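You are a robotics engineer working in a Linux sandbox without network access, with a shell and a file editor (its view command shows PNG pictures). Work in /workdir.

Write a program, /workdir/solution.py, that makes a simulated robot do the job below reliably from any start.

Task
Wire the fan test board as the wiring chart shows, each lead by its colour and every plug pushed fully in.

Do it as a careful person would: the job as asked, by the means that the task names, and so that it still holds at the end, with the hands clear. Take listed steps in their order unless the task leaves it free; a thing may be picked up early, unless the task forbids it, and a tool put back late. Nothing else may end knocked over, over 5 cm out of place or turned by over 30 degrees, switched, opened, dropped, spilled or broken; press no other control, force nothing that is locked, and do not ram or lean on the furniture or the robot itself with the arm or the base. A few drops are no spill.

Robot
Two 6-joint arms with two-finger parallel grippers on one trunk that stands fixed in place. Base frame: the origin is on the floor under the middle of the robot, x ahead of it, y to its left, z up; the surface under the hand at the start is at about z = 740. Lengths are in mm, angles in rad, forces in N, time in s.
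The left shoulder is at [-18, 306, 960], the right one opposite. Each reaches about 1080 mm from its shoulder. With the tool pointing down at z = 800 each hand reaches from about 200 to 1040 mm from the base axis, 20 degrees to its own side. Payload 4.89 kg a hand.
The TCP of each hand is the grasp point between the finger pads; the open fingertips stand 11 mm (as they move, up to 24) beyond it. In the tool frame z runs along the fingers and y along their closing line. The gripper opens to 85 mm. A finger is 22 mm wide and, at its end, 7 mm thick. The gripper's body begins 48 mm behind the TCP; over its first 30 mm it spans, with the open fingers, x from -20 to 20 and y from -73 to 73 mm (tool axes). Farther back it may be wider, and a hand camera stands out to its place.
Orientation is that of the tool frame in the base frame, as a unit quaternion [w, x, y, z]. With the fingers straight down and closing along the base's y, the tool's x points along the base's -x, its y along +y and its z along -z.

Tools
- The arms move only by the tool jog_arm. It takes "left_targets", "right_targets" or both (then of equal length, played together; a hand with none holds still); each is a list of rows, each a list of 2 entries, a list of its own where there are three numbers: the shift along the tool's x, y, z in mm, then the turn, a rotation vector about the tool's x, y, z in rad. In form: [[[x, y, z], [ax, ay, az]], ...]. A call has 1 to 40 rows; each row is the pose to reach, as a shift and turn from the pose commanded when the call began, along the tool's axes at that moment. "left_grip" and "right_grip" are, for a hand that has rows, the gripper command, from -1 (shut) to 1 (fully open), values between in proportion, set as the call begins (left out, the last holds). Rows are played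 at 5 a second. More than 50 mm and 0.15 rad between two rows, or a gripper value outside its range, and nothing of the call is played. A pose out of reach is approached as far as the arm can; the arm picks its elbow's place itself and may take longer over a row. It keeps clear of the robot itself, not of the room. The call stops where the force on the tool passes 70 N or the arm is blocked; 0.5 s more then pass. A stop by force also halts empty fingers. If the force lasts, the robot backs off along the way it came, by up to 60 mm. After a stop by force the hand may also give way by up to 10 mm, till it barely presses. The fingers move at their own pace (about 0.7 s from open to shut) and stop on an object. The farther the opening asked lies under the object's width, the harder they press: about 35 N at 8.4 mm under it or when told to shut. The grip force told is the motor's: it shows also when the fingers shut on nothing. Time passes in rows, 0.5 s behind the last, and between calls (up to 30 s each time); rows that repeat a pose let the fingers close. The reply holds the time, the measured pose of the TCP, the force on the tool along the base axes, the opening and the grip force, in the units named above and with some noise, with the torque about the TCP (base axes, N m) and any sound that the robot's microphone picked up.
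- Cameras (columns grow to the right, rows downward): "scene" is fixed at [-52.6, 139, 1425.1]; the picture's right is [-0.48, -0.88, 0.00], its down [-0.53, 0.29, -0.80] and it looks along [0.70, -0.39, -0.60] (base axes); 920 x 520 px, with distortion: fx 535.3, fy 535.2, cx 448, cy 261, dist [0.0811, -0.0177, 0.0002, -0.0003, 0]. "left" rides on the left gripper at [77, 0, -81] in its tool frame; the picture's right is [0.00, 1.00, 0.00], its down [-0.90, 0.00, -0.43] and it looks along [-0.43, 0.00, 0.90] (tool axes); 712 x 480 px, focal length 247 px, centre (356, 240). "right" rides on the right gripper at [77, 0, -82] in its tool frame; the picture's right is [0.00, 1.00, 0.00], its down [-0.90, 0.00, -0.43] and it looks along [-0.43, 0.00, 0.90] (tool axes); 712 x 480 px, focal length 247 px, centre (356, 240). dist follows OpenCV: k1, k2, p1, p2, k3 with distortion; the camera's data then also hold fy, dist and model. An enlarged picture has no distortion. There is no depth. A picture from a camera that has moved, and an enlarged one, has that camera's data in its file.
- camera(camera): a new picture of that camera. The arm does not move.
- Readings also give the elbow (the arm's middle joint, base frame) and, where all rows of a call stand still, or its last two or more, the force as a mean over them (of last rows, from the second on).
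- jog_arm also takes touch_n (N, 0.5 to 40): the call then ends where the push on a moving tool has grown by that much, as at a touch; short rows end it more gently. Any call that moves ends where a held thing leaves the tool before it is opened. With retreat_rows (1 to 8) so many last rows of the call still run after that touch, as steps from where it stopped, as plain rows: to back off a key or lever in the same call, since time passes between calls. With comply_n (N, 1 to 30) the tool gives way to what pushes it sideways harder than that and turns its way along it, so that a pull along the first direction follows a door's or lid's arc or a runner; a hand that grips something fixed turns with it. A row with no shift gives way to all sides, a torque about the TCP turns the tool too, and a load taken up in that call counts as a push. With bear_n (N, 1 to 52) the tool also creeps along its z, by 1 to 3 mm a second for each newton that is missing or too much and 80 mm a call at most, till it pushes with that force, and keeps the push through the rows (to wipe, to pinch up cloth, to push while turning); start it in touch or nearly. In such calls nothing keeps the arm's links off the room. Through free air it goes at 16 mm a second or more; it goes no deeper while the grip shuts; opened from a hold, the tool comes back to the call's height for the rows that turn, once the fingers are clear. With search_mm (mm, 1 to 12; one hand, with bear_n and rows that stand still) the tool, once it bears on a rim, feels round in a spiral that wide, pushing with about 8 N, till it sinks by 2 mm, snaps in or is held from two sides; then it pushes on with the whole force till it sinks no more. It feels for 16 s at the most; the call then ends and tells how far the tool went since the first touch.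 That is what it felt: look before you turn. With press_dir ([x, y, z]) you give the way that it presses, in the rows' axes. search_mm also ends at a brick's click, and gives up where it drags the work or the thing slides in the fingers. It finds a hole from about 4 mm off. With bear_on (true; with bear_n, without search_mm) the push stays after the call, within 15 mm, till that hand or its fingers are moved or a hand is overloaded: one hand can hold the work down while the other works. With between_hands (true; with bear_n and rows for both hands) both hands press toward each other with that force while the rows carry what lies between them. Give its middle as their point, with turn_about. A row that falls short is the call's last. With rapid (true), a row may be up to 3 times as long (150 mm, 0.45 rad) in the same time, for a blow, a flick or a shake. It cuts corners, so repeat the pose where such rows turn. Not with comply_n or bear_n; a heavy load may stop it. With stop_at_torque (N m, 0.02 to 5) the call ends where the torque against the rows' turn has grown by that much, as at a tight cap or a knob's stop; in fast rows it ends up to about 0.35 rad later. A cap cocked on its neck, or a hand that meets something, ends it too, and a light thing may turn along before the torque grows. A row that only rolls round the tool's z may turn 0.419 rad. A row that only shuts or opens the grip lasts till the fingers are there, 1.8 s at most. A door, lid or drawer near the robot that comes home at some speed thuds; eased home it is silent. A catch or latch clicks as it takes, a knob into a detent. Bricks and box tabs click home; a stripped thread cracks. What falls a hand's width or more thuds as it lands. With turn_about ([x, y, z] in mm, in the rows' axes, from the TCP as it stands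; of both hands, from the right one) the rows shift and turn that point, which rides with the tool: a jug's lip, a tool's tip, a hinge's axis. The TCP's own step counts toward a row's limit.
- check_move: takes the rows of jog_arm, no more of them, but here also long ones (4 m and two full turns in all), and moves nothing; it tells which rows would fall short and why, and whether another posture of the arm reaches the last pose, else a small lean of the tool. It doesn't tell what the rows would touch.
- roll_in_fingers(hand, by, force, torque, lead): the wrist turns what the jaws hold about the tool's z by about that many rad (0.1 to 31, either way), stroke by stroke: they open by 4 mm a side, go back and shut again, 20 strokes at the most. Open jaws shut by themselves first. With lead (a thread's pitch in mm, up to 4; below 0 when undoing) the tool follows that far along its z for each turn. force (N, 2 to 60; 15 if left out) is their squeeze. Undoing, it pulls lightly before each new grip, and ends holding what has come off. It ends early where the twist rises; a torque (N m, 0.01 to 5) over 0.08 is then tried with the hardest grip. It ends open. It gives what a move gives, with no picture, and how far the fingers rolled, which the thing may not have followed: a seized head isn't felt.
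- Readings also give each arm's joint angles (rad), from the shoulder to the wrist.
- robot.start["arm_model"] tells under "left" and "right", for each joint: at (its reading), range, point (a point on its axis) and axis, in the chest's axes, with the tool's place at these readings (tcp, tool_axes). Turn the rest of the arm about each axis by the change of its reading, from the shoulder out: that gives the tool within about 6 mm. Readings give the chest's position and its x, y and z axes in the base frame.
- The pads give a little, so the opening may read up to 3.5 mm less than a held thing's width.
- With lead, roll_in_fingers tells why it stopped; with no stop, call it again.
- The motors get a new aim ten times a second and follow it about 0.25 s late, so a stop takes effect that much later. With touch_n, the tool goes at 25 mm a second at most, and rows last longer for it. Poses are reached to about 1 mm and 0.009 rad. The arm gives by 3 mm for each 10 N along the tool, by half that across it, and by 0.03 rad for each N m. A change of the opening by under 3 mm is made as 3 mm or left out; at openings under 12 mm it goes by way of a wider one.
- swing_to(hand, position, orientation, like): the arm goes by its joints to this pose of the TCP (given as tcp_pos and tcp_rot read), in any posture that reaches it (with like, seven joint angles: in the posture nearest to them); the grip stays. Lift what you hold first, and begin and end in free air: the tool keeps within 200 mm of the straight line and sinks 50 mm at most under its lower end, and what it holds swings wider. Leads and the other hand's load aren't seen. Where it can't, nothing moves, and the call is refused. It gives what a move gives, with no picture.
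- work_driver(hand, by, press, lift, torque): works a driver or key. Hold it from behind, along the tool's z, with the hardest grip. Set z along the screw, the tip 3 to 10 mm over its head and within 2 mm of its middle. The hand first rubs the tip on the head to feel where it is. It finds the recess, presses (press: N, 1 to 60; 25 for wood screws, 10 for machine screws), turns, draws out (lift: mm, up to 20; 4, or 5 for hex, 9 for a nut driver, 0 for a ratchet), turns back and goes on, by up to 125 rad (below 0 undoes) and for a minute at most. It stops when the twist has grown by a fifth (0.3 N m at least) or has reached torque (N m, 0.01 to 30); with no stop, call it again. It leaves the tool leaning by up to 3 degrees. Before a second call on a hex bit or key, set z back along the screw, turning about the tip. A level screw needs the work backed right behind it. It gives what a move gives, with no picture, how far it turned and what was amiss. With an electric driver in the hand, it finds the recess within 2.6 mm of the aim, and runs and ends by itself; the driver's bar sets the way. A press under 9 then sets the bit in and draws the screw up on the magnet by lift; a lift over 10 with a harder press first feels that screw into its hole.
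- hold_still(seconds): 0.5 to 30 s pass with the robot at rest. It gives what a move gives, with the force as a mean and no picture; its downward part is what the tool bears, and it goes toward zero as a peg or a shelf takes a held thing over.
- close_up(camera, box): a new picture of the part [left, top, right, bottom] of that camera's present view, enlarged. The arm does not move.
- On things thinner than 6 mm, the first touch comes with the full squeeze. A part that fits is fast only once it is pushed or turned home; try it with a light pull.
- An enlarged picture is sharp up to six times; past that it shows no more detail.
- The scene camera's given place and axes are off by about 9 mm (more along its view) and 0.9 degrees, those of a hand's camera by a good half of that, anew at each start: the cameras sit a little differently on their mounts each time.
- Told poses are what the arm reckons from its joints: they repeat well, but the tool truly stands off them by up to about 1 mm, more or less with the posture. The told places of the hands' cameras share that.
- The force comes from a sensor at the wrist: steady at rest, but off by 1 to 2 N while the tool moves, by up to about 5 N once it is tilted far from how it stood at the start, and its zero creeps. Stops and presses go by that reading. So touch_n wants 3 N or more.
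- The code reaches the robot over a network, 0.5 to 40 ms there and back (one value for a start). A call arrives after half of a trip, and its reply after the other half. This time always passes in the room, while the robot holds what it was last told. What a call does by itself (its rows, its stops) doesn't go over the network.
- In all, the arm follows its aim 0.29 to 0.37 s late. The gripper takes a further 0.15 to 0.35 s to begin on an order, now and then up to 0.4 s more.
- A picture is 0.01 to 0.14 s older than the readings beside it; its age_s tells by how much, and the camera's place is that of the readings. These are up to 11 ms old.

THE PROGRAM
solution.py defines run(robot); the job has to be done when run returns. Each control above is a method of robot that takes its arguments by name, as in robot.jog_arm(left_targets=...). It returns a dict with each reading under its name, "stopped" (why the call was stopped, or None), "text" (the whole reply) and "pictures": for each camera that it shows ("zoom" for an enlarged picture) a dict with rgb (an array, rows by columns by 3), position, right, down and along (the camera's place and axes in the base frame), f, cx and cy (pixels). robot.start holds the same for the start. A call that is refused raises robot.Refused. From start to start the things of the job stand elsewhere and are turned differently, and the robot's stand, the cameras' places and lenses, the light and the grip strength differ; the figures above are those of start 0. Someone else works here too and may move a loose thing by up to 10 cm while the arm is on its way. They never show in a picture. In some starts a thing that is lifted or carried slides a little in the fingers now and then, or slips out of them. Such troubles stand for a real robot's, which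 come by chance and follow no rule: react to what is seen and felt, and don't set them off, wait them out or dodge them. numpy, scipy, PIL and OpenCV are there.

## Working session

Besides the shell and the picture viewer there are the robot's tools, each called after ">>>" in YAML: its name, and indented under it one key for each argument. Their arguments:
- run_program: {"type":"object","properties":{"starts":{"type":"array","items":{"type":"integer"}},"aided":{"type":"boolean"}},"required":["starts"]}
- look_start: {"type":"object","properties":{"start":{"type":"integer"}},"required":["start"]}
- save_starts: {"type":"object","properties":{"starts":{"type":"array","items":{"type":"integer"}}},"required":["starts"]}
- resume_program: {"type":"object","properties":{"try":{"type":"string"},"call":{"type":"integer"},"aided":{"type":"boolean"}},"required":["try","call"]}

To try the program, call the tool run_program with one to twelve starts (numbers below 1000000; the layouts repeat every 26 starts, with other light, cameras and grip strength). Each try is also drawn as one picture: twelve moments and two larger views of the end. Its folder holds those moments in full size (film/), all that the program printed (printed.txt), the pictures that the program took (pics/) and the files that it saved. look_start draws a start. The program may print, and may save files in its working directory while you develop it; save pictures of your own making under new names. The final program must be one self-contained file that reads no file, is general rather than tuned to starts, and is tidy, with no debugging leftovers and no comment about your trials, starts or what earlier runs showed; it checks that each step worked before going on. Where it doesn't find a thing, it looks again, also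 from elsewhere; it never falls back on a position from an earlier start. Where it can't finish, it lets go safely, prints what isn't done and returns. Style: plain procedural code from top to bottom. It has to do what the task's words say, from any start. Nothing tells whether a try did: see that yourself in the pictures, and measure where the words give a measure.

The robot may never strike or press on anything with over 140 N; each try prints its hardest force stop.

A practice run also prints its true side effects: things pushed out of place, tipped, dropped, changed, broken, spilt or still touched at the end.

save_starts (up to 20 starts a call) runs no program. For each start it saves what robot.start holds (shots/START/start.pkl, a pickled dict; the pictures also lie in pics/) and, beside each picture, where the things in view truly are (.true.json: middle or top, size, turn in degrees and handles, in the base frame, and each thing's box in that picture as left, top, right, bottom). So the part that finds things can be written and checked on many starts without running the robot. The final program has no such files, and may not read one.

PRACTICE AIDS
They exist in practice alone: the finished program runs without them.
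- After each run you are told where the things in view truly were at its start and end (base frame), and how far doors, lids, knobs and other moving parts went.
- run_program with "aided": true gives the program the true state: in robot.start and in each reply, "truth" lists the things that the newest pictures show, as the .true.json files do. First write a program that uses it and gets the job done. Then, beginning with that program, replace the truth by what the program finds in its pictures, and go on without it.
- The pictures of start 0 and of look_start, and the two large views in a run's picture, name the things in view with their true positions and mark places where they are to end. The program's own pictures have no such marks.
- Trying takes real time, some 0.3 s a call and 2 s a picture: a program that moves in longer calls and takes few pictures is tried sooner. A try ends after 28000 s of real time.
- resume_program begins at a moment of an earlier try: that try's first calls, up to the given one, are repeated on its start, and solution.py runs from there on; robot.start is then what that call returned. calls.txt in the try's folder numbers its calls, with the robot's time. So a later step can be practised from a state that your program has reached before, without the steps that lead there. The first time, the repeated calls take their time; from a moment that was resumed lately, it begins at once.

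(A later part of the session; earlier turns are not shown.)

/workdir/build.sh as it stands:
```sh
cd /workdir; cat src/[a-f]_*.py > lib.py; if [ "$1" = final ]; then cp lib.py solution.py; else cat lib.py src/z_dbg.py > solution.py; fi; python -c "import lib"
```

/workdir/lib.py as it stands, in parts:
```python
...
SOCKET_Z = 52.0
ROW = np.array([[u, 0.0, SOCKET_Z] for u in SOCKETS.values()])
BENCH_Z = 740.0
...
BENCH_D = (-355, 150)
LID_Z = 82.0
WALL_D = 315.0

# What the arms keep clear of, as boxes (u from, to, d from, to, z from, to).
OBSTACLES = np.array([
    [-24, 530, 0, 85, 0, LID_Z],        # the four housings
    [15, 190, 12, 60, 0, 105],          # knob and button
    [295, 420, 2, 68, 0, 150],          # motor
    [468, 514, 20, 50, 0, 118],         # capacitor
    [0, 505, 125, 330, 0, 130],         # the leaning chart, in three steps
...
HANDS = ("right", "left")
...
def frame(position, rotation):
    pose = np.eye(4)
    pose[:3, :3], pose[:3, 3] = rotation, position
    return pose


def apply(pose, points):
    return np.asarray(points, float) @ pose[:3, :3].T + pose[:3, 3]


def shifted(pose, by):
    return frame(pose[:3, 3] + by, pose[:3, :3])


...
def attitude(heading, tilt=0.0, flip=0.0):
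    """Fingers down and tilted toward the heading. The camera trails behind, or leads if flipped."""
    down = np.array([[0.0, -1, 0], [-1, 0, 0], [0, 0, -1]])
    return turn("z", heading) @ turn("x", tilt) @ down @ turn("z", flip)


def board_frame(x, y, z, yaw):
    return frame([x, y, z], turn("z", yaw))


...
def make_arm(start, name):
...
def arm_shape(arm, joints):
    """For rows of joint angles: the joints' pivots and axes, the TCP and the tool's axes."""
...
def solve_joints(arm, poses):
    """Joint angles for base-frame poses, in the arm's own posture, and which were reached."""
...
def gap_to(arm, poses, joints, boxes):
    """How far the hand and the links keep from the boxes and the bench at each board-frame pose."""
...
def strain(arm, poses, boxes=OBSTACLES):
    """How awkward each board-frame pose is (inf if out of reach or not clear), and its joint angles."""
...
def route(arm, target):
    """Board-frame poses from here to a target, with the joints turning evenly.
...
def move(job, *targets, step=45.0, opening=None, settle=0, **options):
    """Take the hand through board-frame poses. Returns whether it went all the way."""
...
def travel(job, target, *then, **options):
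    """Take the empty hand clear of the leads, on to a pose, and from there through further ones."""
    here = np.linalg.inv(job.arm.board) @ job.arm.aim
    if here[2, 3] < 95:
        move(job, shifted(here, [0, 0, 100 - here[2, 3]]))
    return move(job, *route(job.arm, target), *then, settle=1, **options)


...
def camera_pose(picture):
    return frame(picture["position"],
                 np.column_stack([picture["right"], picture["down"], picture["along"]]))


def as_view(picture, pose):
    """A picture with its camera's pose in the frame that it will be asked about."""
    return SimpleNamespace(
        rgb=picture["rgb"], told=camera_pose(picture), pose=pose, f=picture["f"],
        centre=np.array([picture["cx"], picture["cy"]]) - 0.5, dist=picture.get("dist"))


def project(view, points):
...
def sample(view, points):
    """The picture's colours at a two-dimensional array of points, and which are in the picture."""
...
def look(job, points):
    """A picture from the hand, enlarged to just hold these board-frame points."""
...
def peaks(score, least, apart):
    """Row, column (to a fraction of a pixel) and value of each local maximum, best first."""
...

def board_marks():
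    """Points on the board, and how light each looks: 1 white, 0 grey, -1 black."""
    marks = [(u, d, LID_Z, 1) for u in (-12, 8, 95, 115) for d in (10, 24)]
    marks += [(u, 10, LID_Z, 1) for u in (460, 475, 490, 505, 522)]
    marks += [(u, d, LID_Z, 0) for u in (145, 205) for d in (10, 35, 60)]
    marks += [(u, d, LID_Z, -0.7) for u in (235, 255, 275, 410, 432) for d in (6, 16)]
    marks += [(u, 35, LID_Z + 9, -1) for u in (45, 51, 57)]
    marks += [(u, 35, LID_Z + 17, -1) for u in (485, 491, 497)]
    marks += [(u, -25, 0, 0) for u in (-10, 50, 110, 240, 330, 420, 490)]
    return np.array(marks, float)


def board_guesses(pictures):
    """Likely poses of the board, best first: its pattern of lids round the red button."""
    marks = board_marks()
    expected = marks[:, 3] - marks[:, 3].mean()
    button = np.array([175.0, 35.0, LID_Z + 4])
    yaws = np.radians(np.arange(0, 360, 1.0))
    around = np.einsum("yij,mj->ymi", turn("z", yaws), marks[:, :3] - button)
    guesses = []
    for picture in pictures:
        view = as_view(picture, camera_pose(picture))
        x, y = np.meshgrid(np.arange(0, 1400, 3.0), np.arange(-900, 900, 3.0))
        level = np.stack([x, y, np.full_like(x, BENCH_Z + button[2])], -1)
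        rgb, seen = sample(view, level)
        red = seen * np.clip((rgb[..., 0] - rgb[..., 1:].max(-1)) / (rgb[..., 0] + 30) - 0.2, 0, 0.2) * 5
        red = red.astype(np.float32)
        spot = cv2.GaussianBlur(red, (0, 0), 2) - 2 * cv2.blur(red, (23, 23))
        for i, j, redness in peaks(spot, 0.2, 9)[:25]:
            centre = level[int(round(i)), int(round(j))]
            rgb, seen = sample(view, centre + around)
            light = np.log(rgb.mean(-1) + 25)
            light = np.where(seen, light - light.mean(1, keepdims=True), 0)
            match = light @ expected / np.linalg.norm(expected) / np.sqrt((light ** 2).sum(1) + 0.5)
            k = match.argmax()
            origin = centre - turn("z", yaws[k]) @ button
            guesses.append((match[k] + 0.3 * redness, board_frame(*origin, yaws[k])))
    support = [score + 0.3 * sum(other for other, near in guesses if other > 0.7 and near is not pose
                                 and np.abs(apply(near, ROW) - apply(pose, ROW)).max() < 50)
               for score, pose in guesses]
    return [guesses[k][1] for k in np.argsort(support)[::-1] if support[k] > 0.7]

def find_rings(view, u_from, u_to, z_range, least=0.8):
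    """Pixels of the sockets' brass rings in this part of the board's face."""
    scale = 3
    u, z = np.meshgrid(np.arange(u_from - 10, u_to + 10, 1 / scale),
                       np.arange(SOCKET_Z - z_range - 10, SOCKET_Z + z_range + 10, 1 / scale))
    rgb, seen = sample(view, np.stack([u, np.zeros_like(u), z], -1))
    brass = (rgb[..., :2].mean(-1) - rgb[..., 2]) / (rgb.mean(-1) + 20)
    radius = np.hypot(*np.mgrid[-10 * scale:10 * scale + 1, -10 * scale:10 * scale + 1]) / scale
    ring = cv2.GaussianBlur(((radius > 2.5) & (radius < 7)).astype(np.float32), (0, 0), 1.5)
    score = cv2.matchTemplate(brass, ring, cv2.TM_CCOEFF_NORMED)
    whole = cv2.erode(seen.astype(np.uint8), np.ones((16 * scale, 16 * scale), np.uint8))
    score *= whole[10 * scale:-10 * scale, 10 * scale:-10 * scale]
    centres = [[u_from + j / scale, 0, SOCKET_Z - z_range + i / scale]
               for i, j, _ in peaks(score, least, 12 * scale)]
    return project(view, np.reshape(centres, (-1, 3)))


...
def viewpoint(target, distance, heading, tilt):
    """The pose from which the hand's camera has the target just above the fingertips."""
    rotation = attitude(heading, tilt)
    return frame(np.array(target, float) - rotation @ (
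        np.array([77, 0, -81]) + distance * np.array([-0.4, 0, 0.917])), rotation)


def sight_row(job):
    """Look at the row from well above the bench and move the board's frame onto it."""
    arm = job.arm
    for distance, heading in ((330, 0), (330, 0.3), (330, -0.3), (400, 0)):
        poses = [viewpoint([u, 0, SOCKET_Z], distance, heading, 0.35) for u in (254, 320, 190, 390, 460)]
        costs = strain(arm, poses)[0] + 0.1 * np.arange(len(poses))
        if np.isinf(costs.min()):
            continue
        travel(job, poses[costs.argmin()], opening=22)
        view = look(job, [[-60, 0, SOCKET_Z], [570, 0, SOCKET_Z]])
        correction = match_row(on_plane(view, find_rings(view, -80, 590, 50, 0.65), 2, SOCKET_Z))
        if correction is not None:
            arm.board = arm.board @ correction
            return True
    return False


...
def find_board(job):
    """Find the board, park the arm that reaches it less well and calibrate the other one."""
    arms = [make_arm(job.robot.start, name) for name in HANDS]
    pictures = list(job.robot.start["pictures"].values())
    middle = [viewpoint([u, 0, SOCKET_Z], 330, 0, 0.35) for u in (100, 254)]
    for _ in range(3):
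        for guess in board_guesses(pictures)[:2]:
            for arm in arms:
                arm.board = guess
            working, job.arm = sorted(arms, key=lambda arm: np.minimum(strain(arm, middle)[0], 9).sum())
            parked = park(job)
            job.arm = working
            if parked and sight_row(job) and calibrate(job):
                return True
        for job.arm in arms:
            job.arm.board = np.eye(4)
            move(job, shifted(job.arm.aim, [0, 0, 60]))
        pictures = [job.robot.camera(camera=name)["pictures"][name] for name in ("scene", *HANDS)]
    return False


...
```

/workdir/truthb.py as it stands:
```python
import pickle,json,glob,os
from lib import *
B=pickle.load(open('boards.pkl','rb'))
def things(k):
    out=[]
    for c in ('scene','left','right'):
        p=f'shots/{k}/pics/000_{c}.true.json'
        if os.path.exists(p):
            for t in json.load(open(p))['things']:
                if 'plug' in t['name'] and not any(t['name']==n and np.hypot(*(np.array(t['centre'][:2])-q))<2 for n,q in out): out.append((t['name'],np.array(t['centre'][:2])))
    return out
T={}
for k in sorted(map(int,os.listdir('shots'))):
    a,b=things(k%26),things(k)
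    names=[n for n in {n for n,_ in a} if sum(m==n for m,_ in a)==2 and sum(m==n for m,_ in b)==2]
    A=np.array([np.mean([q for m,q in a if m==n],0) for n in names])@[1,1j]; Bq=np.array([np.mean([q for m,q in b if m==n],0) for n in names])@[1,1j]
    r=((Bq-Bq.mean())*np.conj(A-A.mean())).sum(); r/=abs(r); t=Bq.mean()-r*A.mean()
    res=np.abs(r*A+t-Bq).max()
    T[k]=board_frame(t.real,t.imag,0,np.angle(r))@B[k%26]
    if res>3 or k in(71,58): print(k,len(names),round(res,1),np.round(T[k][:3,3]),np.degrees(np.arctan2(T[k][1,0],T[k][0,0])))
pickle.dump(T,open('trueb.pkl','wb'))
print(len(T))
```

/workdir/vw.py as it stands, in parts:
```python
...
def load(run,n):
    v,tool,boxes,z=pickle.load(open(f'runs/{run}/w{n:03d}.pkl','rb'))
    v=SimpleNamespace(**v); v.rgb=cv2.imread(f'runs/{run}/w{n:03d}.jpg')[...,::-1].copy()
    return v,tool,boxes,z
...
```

```bash
cd /workdir && cat > tg5.py <<'EOF'
import pickle,sys,time
from multiprocessing import Pool
from lib import *
T=pickle.load(open('trueb.pkl','rb'))
BUTTON=np.array([175.0,35.0,LID_Z+4])
def marks_():
    marks = [(u, d, LID_Z, 1,0) for u in (-14, 5,22,80, 98, 116) for d in (8, 24, 58)]
    marks += [(u, 8, LID_Z, 1,0) for u in (460, 475, 490, 505, 522)]
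    marks += [(u, d, LID_Z, 0,0) for u in (145,155,195, 205) for d in (10, 35, 60)]
    marks += [(u, d, LID_Z, -0.7,0) for u in (235, 255, 275, 410, 432) for d in (6, 16)]
    marks += [(u, 0, 68, -0.7,0) for u in (265,300,333,367,400)]
    marks += [(u, d, LID_Z + 9, -1,0) for u in (45, 57) for d in (30,40)]
    marks += [(u, d, LID_Z + 17, -1,0) for u in (483, 499) for d in (30,40)]
    marks += [(u, -25, 0, 0,0) for u in (-10, 50, 110, 240, 330, 420, 490)]
    marks += [(u, d, LID_Z+4, 0,1) for u in (171,179) for d in (32,38)]
    return np.array(marks, float)
def likeness(view,poses,marks):
    rgb, seen = sample(view, marks[:,:3]@poses[:,:3,:3].transpose(0,2,1)+poses[:,None,:3,3])
    logs=np.log(rgb+25)
    out=[]
    for x,e,floor in ((logs.mean(-1),marks[:,3],.5),(logs[...,0]-logs[...,1],marks[:,4],.1)):
        e=e-e.mean()
        x = np.where(seen, x - x.mean(1, keepdims=True), 0)
        out.append(x @ e / np.linalg.norm(e) / np.sqrt((x ** 2).sum(1) + floor))
    return np.maximum(out[0],0)*np.maximum(out[1],0)
def guesses(pictures,marks):
    views=[as_view(p,camera_pose(p)) for p in pictures]
    x, y = np.meshgrid(np.arange(0, 1400, 3.0), np.arange(-900, 900, 3.0))
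    level = np.stack([x, y, np.full_like(x, BENCH_Z + BUTTON[2])], -1)
    back=frame(-BUTTON,np.eye(3))
    turns=np.array([board_frame(0,0,0,yaw) for yaw in np.radians(np.arange(360))])@back
    nudges=np.array([board_frame(BUTTON[0]+a,BUTTON[1]+b,BUTTON[2],c) for a,b,c in product(range(-32,33,4),range(-32,33,4),np.radians(np.arange(-6,6.1,1.5)))])@back
    out=[]
    for view in views:
        rgb, seen = sample(view, level)
        red = seen * np.clip((rgb[..., 0] - rgb[..., 1:].max(-1)) / (rgb[..., 0] + 30) - 0.2, 0, 0.2) * 5
        red = red.astype(np.float32)
        spot = cv2.GaussianBlur(red, (0, 0), 2) - 2 * cv2.blur(red, (23, 23))
        c=[]
        for i, j, redness in peaks(spot, 0.15, 9)[:60]:
            poses=frame(level[int(round(i)), int(round(j))],np.eye(3))@turns
            total=likeness(view,poses,marks)
            c.append((total.max(),poses[total.argmax()]))
        for _,pose in sorted(c,key=lambda c:-c[0])[:4]:
            poses=pose@nudges
            each=np.array([likeness(v,poses,marks) for v in views])
            w=each.max(1)**4; best=poses[each.argmax(1)]
            ends=np.einsum('v,vpk->pk',w/w.sum(),np.array([apply(b,ROW[[0,-1]]) for b in best]))
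            out.append(((each.max(1)**2).sum(),each.max(1),board_frame(*ends[0,:2],BENCH_Z,np.arctan2(*(ends[1]-ends[0])[1::-1]))))
    return sorted(out,key=lambda g:-g[0])
def one(k):
    s=pickle.load(open(f'shots/{k}/start.pkl','rb'))
    t=time.process_time()
    g=guesses(list(s['pictures'].values()),marks_())
    e=[int(np.linalg.norm(apply(x[2],ROW)-apply(T[k],ROW),axis=1).max()) for x in g]
    good=[(x[0],x[1],ee) for x,ee in zip(g,e) if ee<90]; bad=[(x[0],x[1],ee) for x,ee in zip(g,e) if ee>=90]
    return k,good[:1],bad[:1],time.process_time()-t
if __name__=='__main__':
    with Pool(2) as p: R=p.map(one,sorted(T))
    R.sort(key=lambda r:(r[1][0][0] if r[1] else 0)-(r[2][0][0] if r[2] else 0))
    f=lambda g:[(round(float(a),2),np.round(b,2).tolist(),c) for a,b,c in g]
    for k,g,b,t in R[:12]: print(k,k%26,f(g),f(b))
    print('good',np.percentile([r[1][0][0] for r in R if r[1]],[0,3,10,50]),'bad',np.percentile([r[2][0][0] for r in R if r[2]],[50,90,100]),'err',np.percentile([r[1][0][2] for r in R if r[1]],[50,90,97,100]),np.mean([r[3] for r in R]))
    print(sorted([(r[1][0][2],r[0]) for r in R if r[1]])[-8:])
EOF
python tg5.py
```

```text
259 25 [(0.6, [0.45, 0.63, 0.06], 21)] [(0.4, [0.01, 0.02, 0.63], 535)]
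118 14 [(0.61, [0.76, 0.03, 0.17], 46)] [(0.27, [0.05, 0.0, 0.52], 1175)]
266 6 [(0.96, [0.13, 0.43, 0.87], 2)] [(0.62, [0.64, 0.45, 0.11], 97)]
255 21 [(0.63, [0.33, 0.72, 0.01], 28)] [(0.26, [0.0, 0.51, 0.02], 677)]
16 16 [(0.65, [0.28, 0.69, 0.31], 20)] [(0.26, [0.14, 0.48, 0.0], 926)]
235 1 [(0.9, [0.92, 0.04, 0.22], 22)] [(0.39, [0.04, 0.59, 0.2], 578)]
105 1 [(0.94, [0.8, 0.23, 0.5], 44)] [(0.41, [0.25, 0.58, 0.08], 641)]
14 14 [(0.96, [0.91, 0.28, 0.23], 11)] [(0.42, [0.05, 0.63, 0.12], 623)]
1 1 [(0.87, [0.92, 0.05, 0.16], 7)] [(0.31, [0.13, 0.49, 0.23], 549)]
204 22 [(0.9, [0.91, 0.21, 0.16], 30)] [(0.33, [0.0, 0.58, 0.04], 794)]
222 14 [(0.92, [0.92, 0.04, 0.26], 22)] [(0.33, [0.24, 0.17, 0.49], 337)]
237 3 [(1.17, [0.02, 0.8, 0.73], 15)] [(0.52, [0.67, 0.22, 0.17], 95)]
good [0.59917276 0.88011547 1.12854782 1.57537124] bad [0.2690834  0.3779242  0.64663054] err [17.   34.   44.59 49.  ] 0.948276678804054
[(43, 248), (44, 105), (44, 260), (45, 275), (46, 118), (47, 100), (48, 282), (49, 207)]
```

```bash
cd /workdir && python - <<'EOF'
import cv2,numpy as np
rows=[]
for k in (259,118,255,16):
    ims=[cv2.imread(f'shots/{k}/pics/000_{c}.png') for c in ('scene','left','right')]
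    rows.append(np.hstack([cv2.resize(i,(int(i.shape[1]*300/i.shape[0]),300),interpolation=cv2.INTER_AREA) for i in ims]))
w=min(r.shape[1] for r in rows)
cv2.imwrite('v/w.png',np.vstack([r[:,:w] for r in rows]))
EOF
```

```text
(no output)
```

View /workdir/v/w.png

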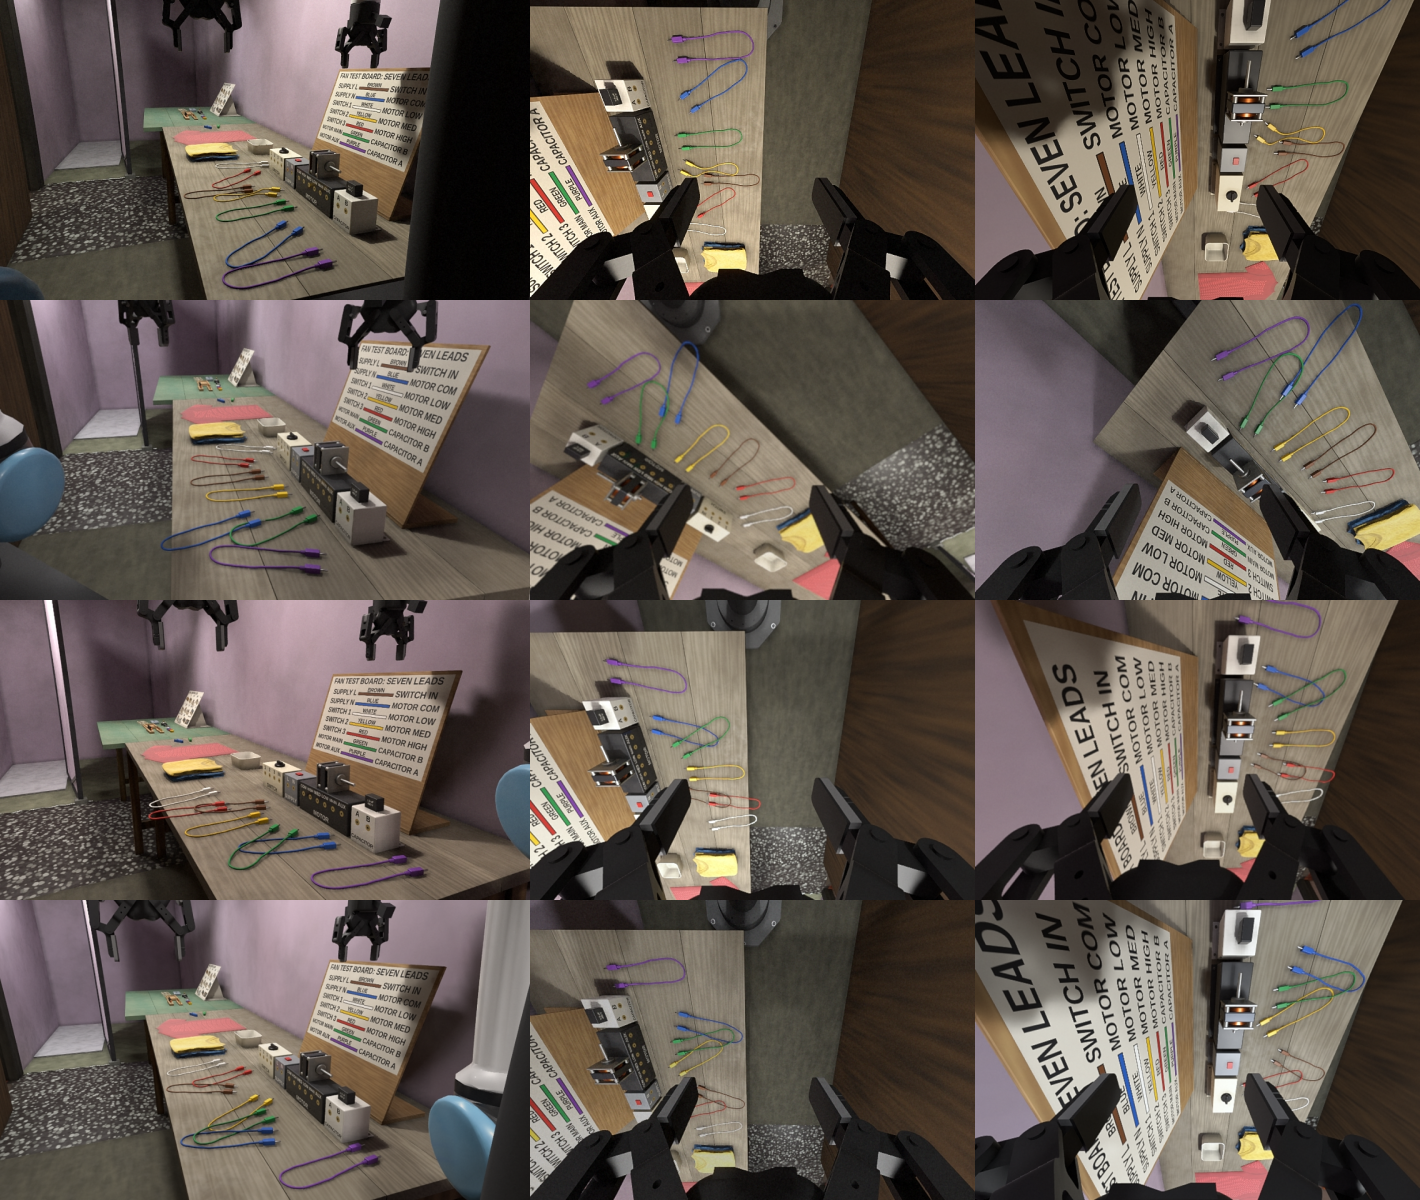

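```bash
cd /workdir && cat > tg6.py <<'EOF'
from tg5 import *
np.set_printoptions(linewidth=200,suppress=True)
m=marks_()
ims=[]
for k in (255,259,16):
    s=pickle.load(open(f'shots/{k}/start.pkl','rb'))
    p=s['pictures']['right']; v=as_view(p,camera_pose(p))
    back=frame(-BUTTON,np.eye(3))
    nudges=np.array([board_frame(BUTTON[0]+a,BUTTON[1]+b,BUTTON[2],c) for a,b,c in product(range(-32,33,4),range(-32,33,4),np.radians(np.arange(-6,6.1,1.5)))])@back
    L=likeness(v,T[k]@nudges,m); P=(T[k]@nudges)[L.argmax()]
    print(k,L.max(),np.round(nudges[L.argmax()][:2,3]))
    rgb,seen=sample(v,apply(P,m[:,:3])[None]); print(rgb[0,-4:],rgb[0,23:26])
    im=cv2.resize(p['rgb'],None,fx=2,fy=2)
    for q in project(v,apply(P,m[:,:3])): cv2.circle(im,(int(q[0]*2+1),int(q[1]*2+1)),2,(0,255,0),-1)
    ims.append(im[:760,600:1050])
cv2.imwrite('v/w.png',np.hstack(ims)[...,::-1])
EOF
python tg6.py
```

```text
255 0.7507095150379557 [12. 20.]
[[216. 120. 114.]
 [209. 118. 112.]
 [219. 124. 118.]
 [209. 122. 117.]] [[180. 176. 177.]
 [177. 174. 174.]
 [172. 169. 169.]]
259 0.6154642948381701 [7. 1.]
[[199. 126. 116.]
 [199. 125. 115.]
 [212. 128. 117.]
 [211. 128. 116.]] [[176. 170. 162.]
 [175. 170. 164.]
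 [169. 165. 158.]]
16 0.6879940534100993 [ 2. 21.]
[[235. 143. 143.]
 [234. 143. 143.]
 [234. 148. 149.]
 [234. 148. 148.]] [[194. 200. 208.]
 [190. 197. 206.]
 [185. 191. 200.]]
```

View /workdir/v/w.png

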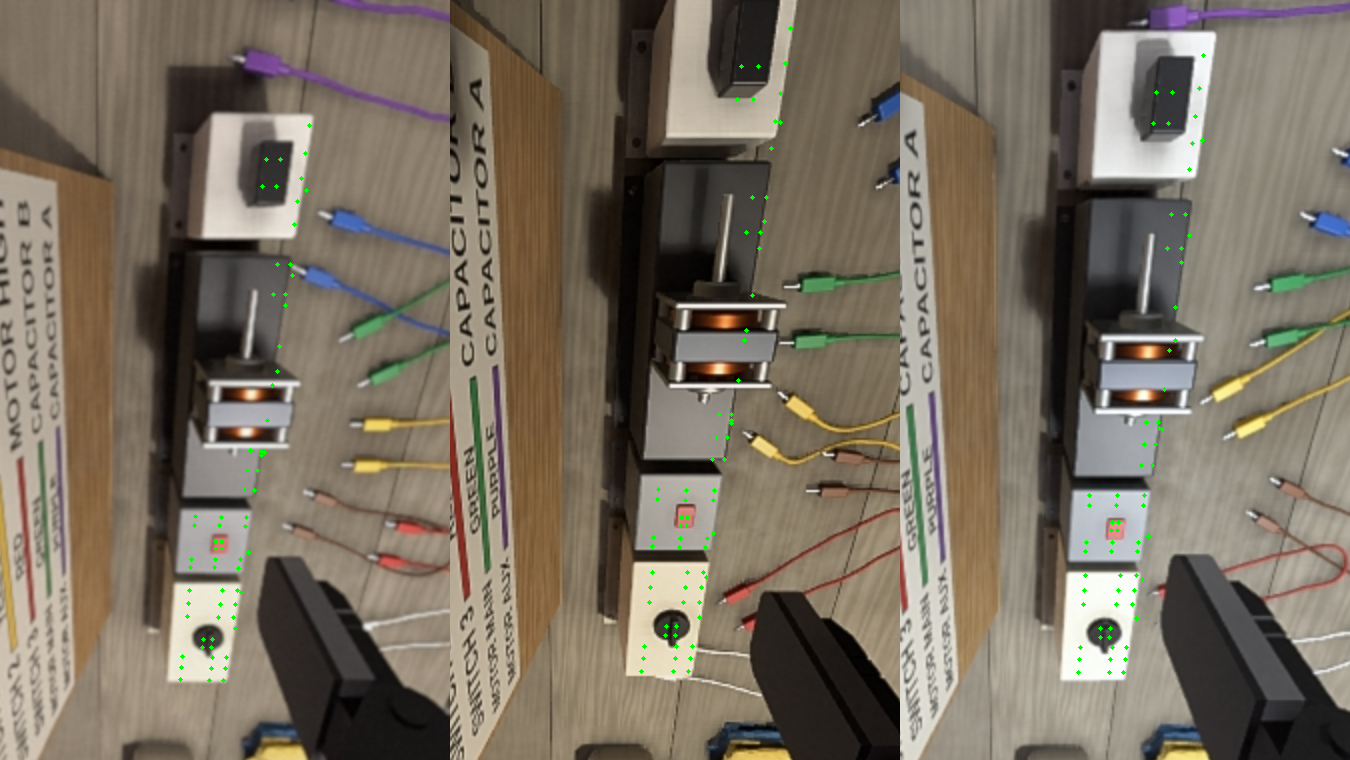

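```bash
cd /workdir && python - <<'EOF'
s=open('tg5.py').read()
s=s.replace("    return np.array(marks, float)\n","""    if 'w' in sys.argv[-1]: marks += [(u, 150, 70, 0,0.35) for u in (80,140,200,450)]
    if 'p' in sys.argv[-1]: marks += [(u, 195, 230, 0.5,0) for u in (110,160,370,420)]
    return np.array(marks, float)
""")
s=s.replace("R[:12]","R[:5]").replace("ee<90","ee<110").replace("ee>=90","ee>=110")
open('tg7.py','w').write(s)
EOF
for a in n w wp; do echo == $a; python tg7.py $a; done
```

```text
== n
259 25 [(0.6, [0.45, 0.63, 0.06], 21)] [(0.4, [0.01, 0.02, 0.63], 535)]
118 14 [(0.61, [0.76, 0.03, 0.17], 46)] [(0.27, [0.05, 0.0, 0.52], 1175)]
255 21 [(0.63, [0.33, 0.72, 0.01], 28)] [(0.26, [0.0, 0.51, 0.02], 677)]
16 16 [(0.65, [0.28, 0.69, 0.31], 20)] [(0.26, [0.14, 0.48, 0.0], 926)]
235 1 [(0.9, [0.92, 0.04, 0.22], 22)] [(0.39, [0.04, 0.59, 0.2], 578)]
good [0.59917276 0.88011547 1.12854782 1.57537124] bad [0.26764058 0.36159248 0.64663054] err [17.   34.   44.59 49.  ] 1.0440805928445946
[(43, 248), (44, 105), (44, 260), (45, 275), (46, 118), (47, 100), (48, 282), (49, 207)]
== w
259 25 [(0.58, [0.43, 0.63, 0.06], 22)] [(0.33, [0.02, 0.01, 0.57], 543)]
118 14 [(0.57, [0.73, 0.06, 0.21], 46)] [(0.23, [0.05, 0.0, 0.48], 1175)]
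255 21 [(0.62, [0.33, 0.71, 0.03], 28)] [(0.22, [0.0, 0.47, 0.04], 677)]
235 1 [(0.82, [0.87, 0.06, 0.26], 22)] [(0.32, [0.04, 0.53, 0.19], 578)]
105 1 [(0.91, [0.8, 0.23, 0.47], 45)] [(0.35, [0.23, 0.54, 0.06], 639)]
good [0.57359569 0.83560477 1.08128606 1.53371913] bad [0.22775736 0.3022296  0.56200766] err [16. 34. 45. 49.] 1.0028027923513512
[(43, 260), (43, 275), (45, 105), (45, 223), (46, 100), (46, 118), (48, 282), (49, 207)]
== wp
259 25 [(0.59, [0.44, 0.62, 0.08], 19)] [(0.25, [0.02, 0.0, 0.49], 543)]
118 14 [(0.57, [0.72, 0.06, 0.19], 46)] [(0.17, [0.38, 0.14, 0.08], 728)]
255 21 [(0.61, [0.33, 0.71, 0.03], 27)] [(0.15, [0.0, 0.38, 0.04], 677)]
266 6 [(0.72, [0.14, 0.35, 0.76], 2)] [(0.25, [0.02, 0.5, 0.04], 585)]
235 1 [(0.78, [0.85, 0.05, 0.25], 22)] [(0.29, [0.05, 0.49, 0.2], 539)]
good [0.5661233  0.78849231 1.02663828 1.48543241] bad [0.20560736 0.26706053 0.55115075] err [16.5  34.3  44.59 48.  ] 1.0072595164121618
[(43, 248), (43, 275), (44, 260), (45, 105), (46, 118), (47, 100), (48, 207), (48, 282)]
```

```bash
cd /workdir && cat ed.py && cp -r src old/src_027 && python - <<'EOF'
s=open('src/c_cam.py').read()
a=s.index("def board_marks():"); b=s.index("def find_rings(")
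new='''def board_marks():
    """Points on and round the board, with how light (-1 black to 1 white) and how red each looks."""
    marks = [(u, d, LID_Z, 1, 0) for u in (-14, 5, 22, 80, 98, 116) for d in (8, 24, 58)]    # switch
    marks += [(u, d, LID_Z + 9, -1, 0) for u in (45, 57) for d in (30, 40)]
    marks += [(u, d, LID_Z, 0, 0) for u in (145, 155, 195, 205) for d in (10, 35, 60)]       # supply
    marks += [(*(BUTTON + [u, d, 0]), 0, 1) for u in (-4, 4) for d in (-3, 3)]
    marks += [(u, d, LID_Z, -0.7, 0) for u in (235, 255, 275, 410, 432) for d in (6, 16)]    # motor
    marks += [(u, 0, 68, -0.7, 0) for u in (265, 300, 333, 367, 400)]
    marks += [(u, 8, LID_Z, 1, 0) for u in (460, 475, 490, 505, 522)]                        # capacitor
    marks += [(u, d, LID_Z + 17, -1, 0) for u in (483, 499) for d in (30, 40)]
    marks += [(u, 150, 70, 0, 0.35) for u in (80, 140, 200, 450)]                            # chart
    marks += [(u, 195, 230, 0.5, 0) for u in (110, 160, 370, 420)]
    marks += [(u, -25, 0, 0, 0) for u in (-10, 50, 110, 240, 330, 420, 490)]                 # bench
    return np.array(marks, float)


def likeness(view, poses):
    """How well the picture bears out each of these poses of the board, from 0 to 1."""
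    marks = board_marks()
    rgb, seen = sample(view, marks[:, :3] @ poses[:, :3, :3].transpose(0, 2, 1) + poses[:, None, :3, 3])
    logs = np.log(rgb + 25)
    score = 1
    for found, expected, noise in ((logs.mean(-1), marks[:, 3], 0.5),
                                   (logs[..., 0] - logs[..., 1], marks[:, 4], 0.1)):
        found = np.where(seen, found - found.mean(1, keepdims=True), 0)
        expected = expected - expected.mean()
        score *= np.maximum(found @ expected, 0) / np.linalg.norm(expected) / np.sqrt(
            (found ** 2).sum(1) + noise)
    return score


def about_button(shifts, degrees):
    """Small moves of the board: shifts along u and d, and turns round its red button."""
    return np.array([board_frame(*(BUTTON + [u, d, 0]), np.radians(angle)) @ frame(-BUTTON, np.eye(3))
                     for u, d, angle in product(shifts, shifts, degrees)])


def board_candidates(view):
    """The best few poses of the board that have its button on a red spot of this picture."""
    x, y = np.meshgrid(np.arange(0, 1400, 3.0), np.arange(-900, 900, 3.0))
    level = np.stack([x, y, np.full_like(x, BENCH_Z + BUTTON[2])], -1)
    rgb, seen = sample(view, level)
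    red = seen * np.clip((rgb[..., 0] - rgb[..., 1:].max(-1)) / (rgb[..., 0] + 30) - 0.2, 0, 0.2) * 5
    spots = cv2.GaussianBlur(red, (0, 0), 2) - 2 * cv2.blur(red, (23, 23))
    turns = about_button([0], range(360))
    found = []
    for i, j, _ in peaks(spots, 0.15, 9)[:60]:
        poses = frame(level[round(i), round(j)] - BUTTON, np.eye(3)) @ turns
        scores = likeness(view, poses)
        found.append((scores.max(), poses[scores.argmax()]))
    return [pose for _, pose in sorted(found, key=lambda pair: -pair[0])[:4]]


def guess_board(pictures):
    """The rough pose of the board on which the pictures agree best, or None if they leave doubt."""
    views = [as_view(picture, camera_pose(picture)) for picture in pictures]
    nudges = about_button(range(-32, 33, 4), np.arange(-6, 7, 1.5))
    best, guess = 0.42, None
    for candidate in (pose for view in views for pose in board_candidates(view)):
        scores = np.array([likeness(view, candidate @ nudges) for view in views])
        support = scores.max(1) ** 2
        if support.sum() > best:
            mean = np.average(candidate @ nudges[scores.argmax(1)], 0, support ** 2)
            best, guess = support.sum(), board_frame(*mean[:3, 3], np.arctan2(mean[1, 0], mean[0, 0]))
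    return guess


'''
s=s[:a]+new+s[b:]
s=s.replace('''        travel(job, poses[costs.argmin()], opening=22)
        view = look(job, [[-60''','''        if not travel(job, poses[costs.argmin()], opening=22):
            return False
        view = look(job, [[-60''')
s=s.replace('''        if np.isinf(costs.min()):
            continue
        u = places[costs.argmin()]
        travel(job, poses[costs.argmin()], opening=22)
''','''        if np.isinf(costs.min()) or not travel(job, poses[costs.argmin()], opening=22):
            continue
        u = places[costs.argmin()]
''')
s=s.replace('''    for _ in range(3):
        for guess in board_guesses(pictures)[:2]:
            for arm''','''    for _ in range(4):
        guess = guess_board(pictures)
        if guess is not None:
            for arm''')
s=s.replace("move(job, shifted(job.arm.aim, [0, 0, 60]))","move(job, shifted(job.arm.aim, [0, 0, 50]), opening=22)")
open('src/c_cam.py','w').write(s)
h=open('src/a_head.py').read()
h=h.replace("LID_Z = 82.0\n","LID_Z = 82.0\nBUTTON = np.array([175.0, 35.0, LID_Z + 4])\n")
open('src/a_head.py','w').write(h)
EOF
sh build.sh; cat > tg8.py <<'EOF'
import pickle,sys,time
from multiprocessing import Pool
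from lib import *
T=pickle.load(open('trueb.pkl','rb'))
def one(k):
    s=pickle.load(open(f'shots/{k}/start.pkl','rb'))
    t=time.process_time()
    g=guess_board(list(s['pictures'].values()))
    return k,g,(999 if g is None else int(np.linalg.norm(apply(g,ROW)-apply(T[k],ROW),axis=1).max())),time.process_time()-t
if __name__=='__main__':
    with Pool(2) as p: R=p.map(one,sorted(T))
    print(sorted([(e,k) for k,g,e,t in R])[-10:],len(R),np.percentile([e for k,g,e,t in R],[50,90,97]),np.mean([t for *_,t in R]))
    pickle.dump({k:g for k,g,e,t in R},open('guess2.pkl','wb'))
EOF
python tg8.py; tail -22 src/c_cam.py; grep -n "travel(" src/*.py
```

```text
def sub(f,a,b):
    f='src/'+f; s=open(f).read(); assert s.count(a)==1,(f,s.count(a),a); open(f,'w').write(s.replace(a,b))
def between(f,a,b,new):
    f='src/'+f; s=open(f).read(); i=s.index(a); j=s.index(b,i) if b else len(s); open(f,'w').write(s[:i]+new+s[j:])
[(39, 230), (41, 223), (43, 248), (43, 275), (44, 260), (45, 105), (46, 118), (47, 100), (48, 207), (48, 282)] 148 [16.5  34.3  44.59] 1.0148484958986481
def find_board(job):
    """Find the board, park the arm that reaches it less well and calibrate the other one."""
    arms = [make_arm(job.robot.start, name) for name in HANDS]
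    pictures = list(job.robot.start["pictures"].values())
    middle = [viewpoint([u, 0, SOCKET_Z], 330, 0, 0.35) for u in (100, 254)]
    for _ in range(4):
        guess = guess_board(pictures)
        if guess is not None:
            for arm in arms:
                arm.board = guess
            working, job.arm = sorted(arms, key=lambda arm: np.minimum(strain(arm, middle)[0], 9).sum())
            parked = park(job)
            job.arm = working
            if parked and sight_row(job) and calibrate(job):
                return True
        for job.arm in arms:
            job.arm.board = np.eye(4)
            move(job, shifted(job.arm.aim, [0, 0, 50]), opening=22)
        pictures = [job.robot.camera(camera=name)["pictures"][name] for name in ("scene", *HANDS)]
    return False


src/b_arm.py:251:def travel(job, target, *then, **options):
src/b_arm.py:270:    return travel(job, min(spots, key=toward_wall))
src/c_cam.py:190:        if not travel(job, poses[costs.argmin()], opening=22):
src/c_cam.py:231:        if np.isinf(costs.min()) or not travel(job, poses[costs.argmin()], opening=22):
src/d_see.py:247:    if choice is None or not travel(job, choice.poses[0], opening=22):
src/d_see.py:272:    return choice is not None and travel(job, choice.poses[0], opening=22)
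src/e_act.py:32:    if not travel(job, above(first), backed_off(first, 35), opening=opening):
```

>>> save_starts:
  starts: [300,301,302,303,304,305,306,307,308,309,310,311,312,313,314,315,316,317,318,319]

```text
shots/300: start.pkl, pics/000_scene.true.json, pics/000_right.true.json, pics/000_left.true.json
shots/301: start.pkl, pics/000_scene.true.json, pics/000_right.true.json, pics/000_left.true.json
shots/302: start.pkl, pics/000_scene.true.json, pics/000_right.true.json, pics/000_left.true.json
shots/303: start.pkl, pics/000_scene.true.json, pics/000_right.true.json, pics/000_left.true.json
shots/304: start.pkl, pics/000_scene.true.json, pics/000_right.true.json, pics/000_left.true.json
shots/305: start.pkl, pics/000_scene.true.json, pics/000_right.true.json, pics/000_left.true.json
shots/306: start.pkl, pics/000_scene.true.json, pics/000_right.true.json, pics/000_left.true.json
shots/307: start.pkl, pics/000_scene.true.json, pics/000_right.true.json, pics/000_left.true.json
shots/308: start.pkl, pics/000_scene.true.json, pics/000_right.true.json, pics/000_left.true.json
shots/309: start.pkl, pics/000_scene.true.json, pics/000_right.true.json, pics/000_left.true.json
shots/310: start.pkl, pics/000_scene.true.json, pics/000_right.true.json, pics/000_left.true.json
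shots/311: start.pkl, pics/000_scene.true.json, pics/000_right.true.json, pics/000_left.true.json
shots/312: start.pkl, pics/000_scene.true.json, pics/000_right.true.json, pics/000_left.true.json
shots/313: start.pkl, pics/000_scene.true.json, pics/000_right.true.json, pics/000_left.true.json
shots/314: start.pkl, pics/000_scene.true.json, pics/000_right.true.json, pics/000_left.true.json
shots/315: start.pkl, pics/000_scene.true.json, pics/000_right.true.json, pics/000_left.true.json
shots/316: start.pkl, pics/000_scene.true.json, pics/000_right.true.json, pics/000_left.true.json
shots/317: start.pkl, pics/000_scene.true.json, pics/000_right.true.json, pics/000_left.true.json
shots/318: start.pkl, pics/000_scene.true.json, pics/000_right.true.json, pics/000_left.true.json
shots/319: start.pkl, pics/000_scene.true.json, pics/000_right.true.json, pics/000_left.true.json
```

>>> save_starts:
  starts: [320,321,322,323,324,325,326,327,328,329,330,331,332,333,334,335,336,337,338,339]

```text
shots/320: start.pkl, pics/000_scene.true.json, pics/000_right.true.json, pics/000_left.true.json
shots/321: start.pkl, pics/000_scene.true.json, pics/000_right.true.json, pics/000_left.true.json
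shots/322: start.pkl, pics/000_scene.true.json, pics/000_right.true.json, pics/000_left.true.json
shots/323: start.pkl, pics/000_scene.true.json, pics/000_right.true.json, pics/000_left.true.json
shots/324: start.pkl, pics/000_scene.true.json, pics/000_right.true.json, pics/000_left.true.json
shots/325: start.pkl, pics/000_scene.true.json, pics/000_right.true.json, pics/000_left.true.json
shots/326: start.pkl, pics/000_scene.true.json, pics/000_right.true.json, pics/000_left.true.json
shots/327: start.pkl, pics/000_scene.true.json, pics/000_right.true.json, pics/000_left.true.json
shots/328: start.pkl, pics/000_scene.true.json, pics/000_right.true.json, pics/000_left.true.json
shots/329: start.pkl, pics/000_scene.true.json, pics/000_right.true.json, pics/000_left.true.json
shots/330: start.pkl, pics/000_scene.true.json, pics/000_right.true.json, pics/000_left.true.json
shots/331: start.pkl, pics/000_scene.true.json, pics/000_right.true.json, pics/000_left.true.json
shots/332: start.pkl, pics/000_scene.true.json, pics/000_right.true.json, pics/000_left.true.json
shots/333: start.pkl, pics/000_scene.true.json, pics/000_right.true.json, pics/000_left.true.json
shots/334: start.pkl, pics/000_scene.true.json, pics/000_right.true.json, pics/000_left.true.json
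shots/335: start.pkl, pics/000_scene.true.json, pics/000_right.true.json, pics/000_left.true.json
shots/336: start.pkl, pics/000_scene.true.json, pics/000_right.true.json, pics/000_left.true.json
shots/337: start.pkl, pics/000_scene.true.json, pics/000_right.true.json, pics/000_left.true.json
shots/338: start.pkl, pics/000_scene.true.json, pics/000_right.true.json, pics/000_left.true.json
shots/339: start.pkl, pics/000_scene.true.json, pics/000_right.true.json, pics/000_left.true.json
```

>>> save_starts:
  starts: [340,341,342,343,344,345,346,347,348,349,350,351,352,353,354,355,356,357,358,359]

```text
shots/340: start.pkl, pics/000_scene.true.json, pics/000_right.true.json, pics/000_left.true.json
shots/341: start.pkl, pics/000_scene.true.json, pics/000_right.true.json, pics/000_left.true.json
shots/342: start.pkl, pics/000_scene.true.json, pics/000_right.true.json, pics/000_left.true.json
shots/343: start.pkl, pics/000_scene.true.json, pics/000_right.true.json, pics/000_left.true.json
shots/344: start.pkl, pics/000_scene.true.json, pics/000_right.true.json, pics/000_left.true.json
shots/345: start.pkl, pics/000_scene.true.json, pics/000_right.true.json, pics/000_left.true.json
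shots/346: start.pkl, pics/000_scene.true.json, pics/000_right.true.json, pics/000_left.true.json
shots/347: start.pkl, pics/000_scene.true.json, pics/000_right.true.json, pics/000_left.true.json
shots/348: start.pkl, pics/000_scene.true.json, pics/000_right.true.json, pics/000_left.true.json
shots/349: start.pkl, pics/000_scene.true.json, pics/000_right.true.json, pics/000_left.true.json
shots/350: start.pkl, pics/000_scene.true.json, pics/000_right.true.json, pics/000_left.true.json
shots/351: start.pkl, pics/000_scene.true.json, pics/000_right.true.json, pics/000_left.true.json
shots/352: start.pkl, pics/000_scene.true.json, pics/000_right.true.json, pics/000_left.true.json
shots/353: start.pkl, pics/000_scene.true.json, pics/000_right.true.json, pics/000_left.true.json
shots/354: start.pkl, pics/000_scene.true.json, pics/000_right.true.json, pics/000_left.true.json
shots/355: start.pkl, pics/000_scene.true.json, pics/000_right.true.json, pics/000_left.true.json
shots/356: start.pkl, pics/000_scene.true.json, pics/000_right.true.json, pics/000_left.true.json
shots/357: start.pkl, pics/000_scene.true.json, pics/000_right.true.json, pics/000_left.true.json
shots/358: start.pkl, pics/000_scene.true.json, pics/000_right.true.json, pics/000_left.true.json
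shots/359: start.pkl, pics/000_scene.true.json, pics/000_right.true.json, pics/000_left.true.json
```

>>> save_starts:
  starts: [360,361,362,363,364,365,366,367,368,369,370,371,372,373,374,375,376,377,378,379]

```text
shots/360: start.pkl, pics/000_scene.true.json, pics/000_right.true.json, pics/000_left.true.json
shots/361: start.pkl, pics/000_scene.true.json, pics/000_right.true.json, pics/000_left.true.json
shots/362: start.pkl, pics/000_scene.true.json, pics/000_right.true.json, pics/000_left.true.json
shots/363: start.pkl, pics/000_scene.true.json, pics/000_right.true.json, pics/000_left.true.json
shots/364: start.pkl, pics/000_scene.true.json, pics/000_right.true.json, pics/000_left.true.json
shots/365: start.pkl, pics/000_scene.true.json, pics/000_right.true.json, pics/000_left.true.json
shots/366: start.pkl, pics/000_scene.true.json, pics/000_right.true.json, pics/000_left.true.json
shots/367: start.pkl, pics/000_scene.true.json, pics/000_right.true.json, pics/000_left.true.json
shots/368: start.pkl, pics/000_scene.true.json, pics/000_right.true.json, pics/000_left.true.json
shots/369: start.pkl, pics/000_scene.true.json, pics/000_right.true.json, pics/000_left.true.json
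shots/370: start.pkl, pics/000_scene.true.json, pics/000_right.true.json, pics/000_left.true.json
shots/371: start.pkl, pics/000_scene.true.json, pics/000_right.true.json, pics/000_left.true.json
shots/372: start.pkl, pics/000_scene.true.json, pics/000_right.true.json, pics/000_left.true.json
shots/373: start.pkl, pics/000_scene.true.json, pics/000_right.true.json, pics/000_left.true.json
shots/374: start.pkl, pics/000_scene.true.json, pics/000_right.true.json, pics/000_left.true.json
shots/375: start.pkl, pics/000_scene.true.json, pics/000_right.true.json, pics/000_left.true.json
shots/376: start.pkl, pics/000_scene.true.json, pics/000_right.true.json, pics/000_left.true.json
shots/377: start.pkl, pics/000_scene.true.json, pics/000_right.true.json, pics/000_left.true.json
shots/378: start.pkl, pics/000_scene.true.json, pics/000_right.true.json, pics/000_left.true.json
shots/379: start.pkl, pics/000_scene.true.json, pics/000_right.true.json, pics/000_left.true.json
```

>>> save_starts:
  starts: [380,381,382,383,384,385,386,387,388,389,390,391,392,393,394,395,396,397,398,399]

```text
shots/380: start.pkl, pics/000_scene.true.json, pics/000_right.true.json, pics/000_left.true.json
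shots/381: start.pkl, pics/000_scene.true.json, pics/000_right.true.json, pics/000_left.true.json
shots/382: start.pkl, pics/000_scene.true.json, pics/000_right.true.json, pics/000_left.true.json
shots/383: start.pkl, pics/000_scene.true.json, pics/000_right.true.json, pics/000_left.true.json
shots/384: start.pkl, pics/000_scene.true.json, pics/000_right.true.json, pics/000_left.true.json
shots/385: start.pkl, pics/000_scene.true.json, pics/000_right.true.json, pics/000_left.true.json
shots/386: start.pkl, pics/000_scene.true.json, pics/000_right.true.json, pics/000_left.true.json
shots/387: start.pkl, pics/000_scene.true.json, pics/000_right.true.json, pics/000_left.true.json
shots/388: start.pkl, pics/000_scene.true.json, pics/000_right.true.json, pics/000_left.true.json
shots/389: start.pkl, pics/000_scene.true.json, pics/000_right.true.json, pics/000_left.true.json
shots/390: start.pkl, pics/000_scene.true.json, pics/000_right.true.json, pics/000_left.true.json
shots/391: start.pkl, pics/000_scene.true.json, pics/000_right.true.json, pics/000_left.true.json
shots/392: start.pkl, pics/000_scene.true.json, pics/000_right.true.json, pics/000_left.true.json
shots/393: start.pkl, pics/000_scene.true.json, pics/000_right.true.json, pics/000_left.true.json
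shots/394: start.pkl, pics/000_scene.true.json, pics/000_right.true.json, pics/000_left.true.json
shots/395: start.pkl, pics/000_scene.true.json, pics/000_right.true.json, pics/000_left.true.json
shots/396: start.pkl, pics/000_scene.true.json, pics/000_right.true.json, pics/000_left.true.json
shots/397: start.pkl, pics/000_scene.true.json, pics/000_right.true.json, pics/000_left.true.json
shots/398: start.pkl, pics/000_scene.true.json, pics/000_right.true.json, pics/000_left.true.json
shots/399: start.pkl, pics/000_scene.true.json, pics/000_right.true.json, pics/000_left.true.json
```

```bash
cd /workdir && python truthb.py | tail -3 && python tg8.py && cat > tg9.py <<'EOF'
import pickle,sys
from multiprocessing import Pool
from lib import *
T=pickle.load(open('trueb.pkl','rb')); G=pickle.load(open('guess2.pkl','rb'))
def true_gap(arm,r,k):
    g=arm.board; base=np.array([arm.aim,*(g@np.array(r))]); j=solve_joints(arm,base)[0]
    arm.board=T[k]; p=np.linalg.inv(T[k])@base
    piv=apply(np.linalg.inv(T[k]),arm_shape(arm,j)[0])
    gaps=gap_to(arm,p,j,OBSTACLES); arm.board=g
    d=piv[:,2:,1].max(1)
    return int(gaps[0]),int(gaps.min()),int(d[0]),int(d.max())
def one(k):
    if G[k] is None: return k,None
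    s=pickle.load(open(f'shots/{k}/start.pkl','rb'))
    arms=[make_arm(s,n) for n in HANDS]
    for a in arms: a.board=G[k]
    middle = [viewpoint([u, 0, SOCKET_Z], 330, 0, 0.35) for u in (100, 254)]
    w,arm=sorted(arms, key=lambda arm: np.minimum(strain(arm, middle)[0], 9).sum())
    def toward_wall(spot):
        joints = solve_joints(arm, arm.board @ np.array(route(arm, spot)))[0]
        pivots = apply(np.linalg.inv(arm.board), arm_shape(arm, joints)[0])
        return max(pivots[:, 2:, 1].max(), WALL_D - 190)
    x, y, z = arm.pivots[0]
    spots = [np.linalg.inv(arm.board) @ frame([x + 280, y * part, z + 440], attitude(-np.pi / 2)) for part in (1.0, 0.8, 0.6, 0.4)]
    pk=true_gap(arm,route(arm,min(spots,key=toward_wall)),k)
    poses = [viewpoint([u, 0, SOCKET_Z], 330, 0, 0.35) for u in (254, 320, 190, 390, 460)]
    costs = strain(w, poses)[0] + 0.1 * np.arange(len(poses))
    return k,(w.name,pk,true_gap(w,route(w,poses[costs.argmin()]),k),round(float(costs.min()),2))
if __name__=='__main__':
    with Pool(2) as p: R=[r for r in p.map(one,sorted(T))]
    print([k for k,r in R if r is None]); R=[r for r in R if r[1]]
    for i,n in ((1,'park'),(2,'sight')):
        print(n,'(gap0,gapmin,d0,dmax)')
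        for k,r in sorted(R,key=lambda r:r[1][i][1])[:8]: print('  ',k,k%26,r[0],r[i],r[3])
        print('  dmax',[(k,r[i][2:]) for k,r in sorted(R,key=lambda r:-r[1][i][3])[:6]])
    print('58',dict(R)[58],'71',dict(R)[71])
EOF
python tg9.py
```

```text
58 5 0.4 [927. 541. 740.] -134.00760594627477
71 5 0.3 [ 953. -331.  740.] 179.00644083122674
248
[(46, 348), (46, 373), (46, 386), (47, 100), (47, 300), (48, 207), (48, 282), (48, 360), (49, 308), (54, 325)] 248 [19. 39. 46.] 0.992138458209677
[]
park (gap0,gapmin,d0,dmax)
   202 20 left (51, 50, 195, 196) 0.0
   266 6 left (61, 54, 185, 192) 0.0
   240 6 left (64, 57, 182, 189) 0.0
   292 6 left (72, 61, 174, 185) 0.0
   248 14 left (139, 77, 97, 169) 0.0
   326 14 left (131, 77, 106, 169) 0.0
   6 6 left (103, 85, 143, 161) 0.0
   58 6 left (120, 87, 126, 159) 0.0
  dmax [(202, (195, 196)), (266, (185, 192)), (240, (182, 189)), (292, (174, 185)), (248, (97, 169)), (326, (106, 169))]
sight (gap0,gapmin,d0,dmax)
   379 15 right (-42, -42, 289, 289) 0.0
   113 9 right (-24, -24, 271, 271) 0.0
   217 9 right (-23, -23, 270, 270) 0.0
   104 0 right (-17, -17, 233, 233) 0.0
   116 12 right (-17, -17, 210, 210) 0.0
   234 0 right (-16, -17, 252, 252) 0.0
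   246 12 right (-17, -17, 257, 257) 0.0
   252 18 right (-17, -17, 247, 247) 0.0
  dmax [(379, (289, 289)), (113, (271, 271)), (217, (270, 270)), (246, (257, 257)), (205, (255, 255)), (255, (254, 254))]
58 ('left', (120, 87, 126, 159), (362, 125, -361, -163), 0.0) 71 ('right', (353, 353, -341, -341), (73, 73, 173, 173), 0.0)
```

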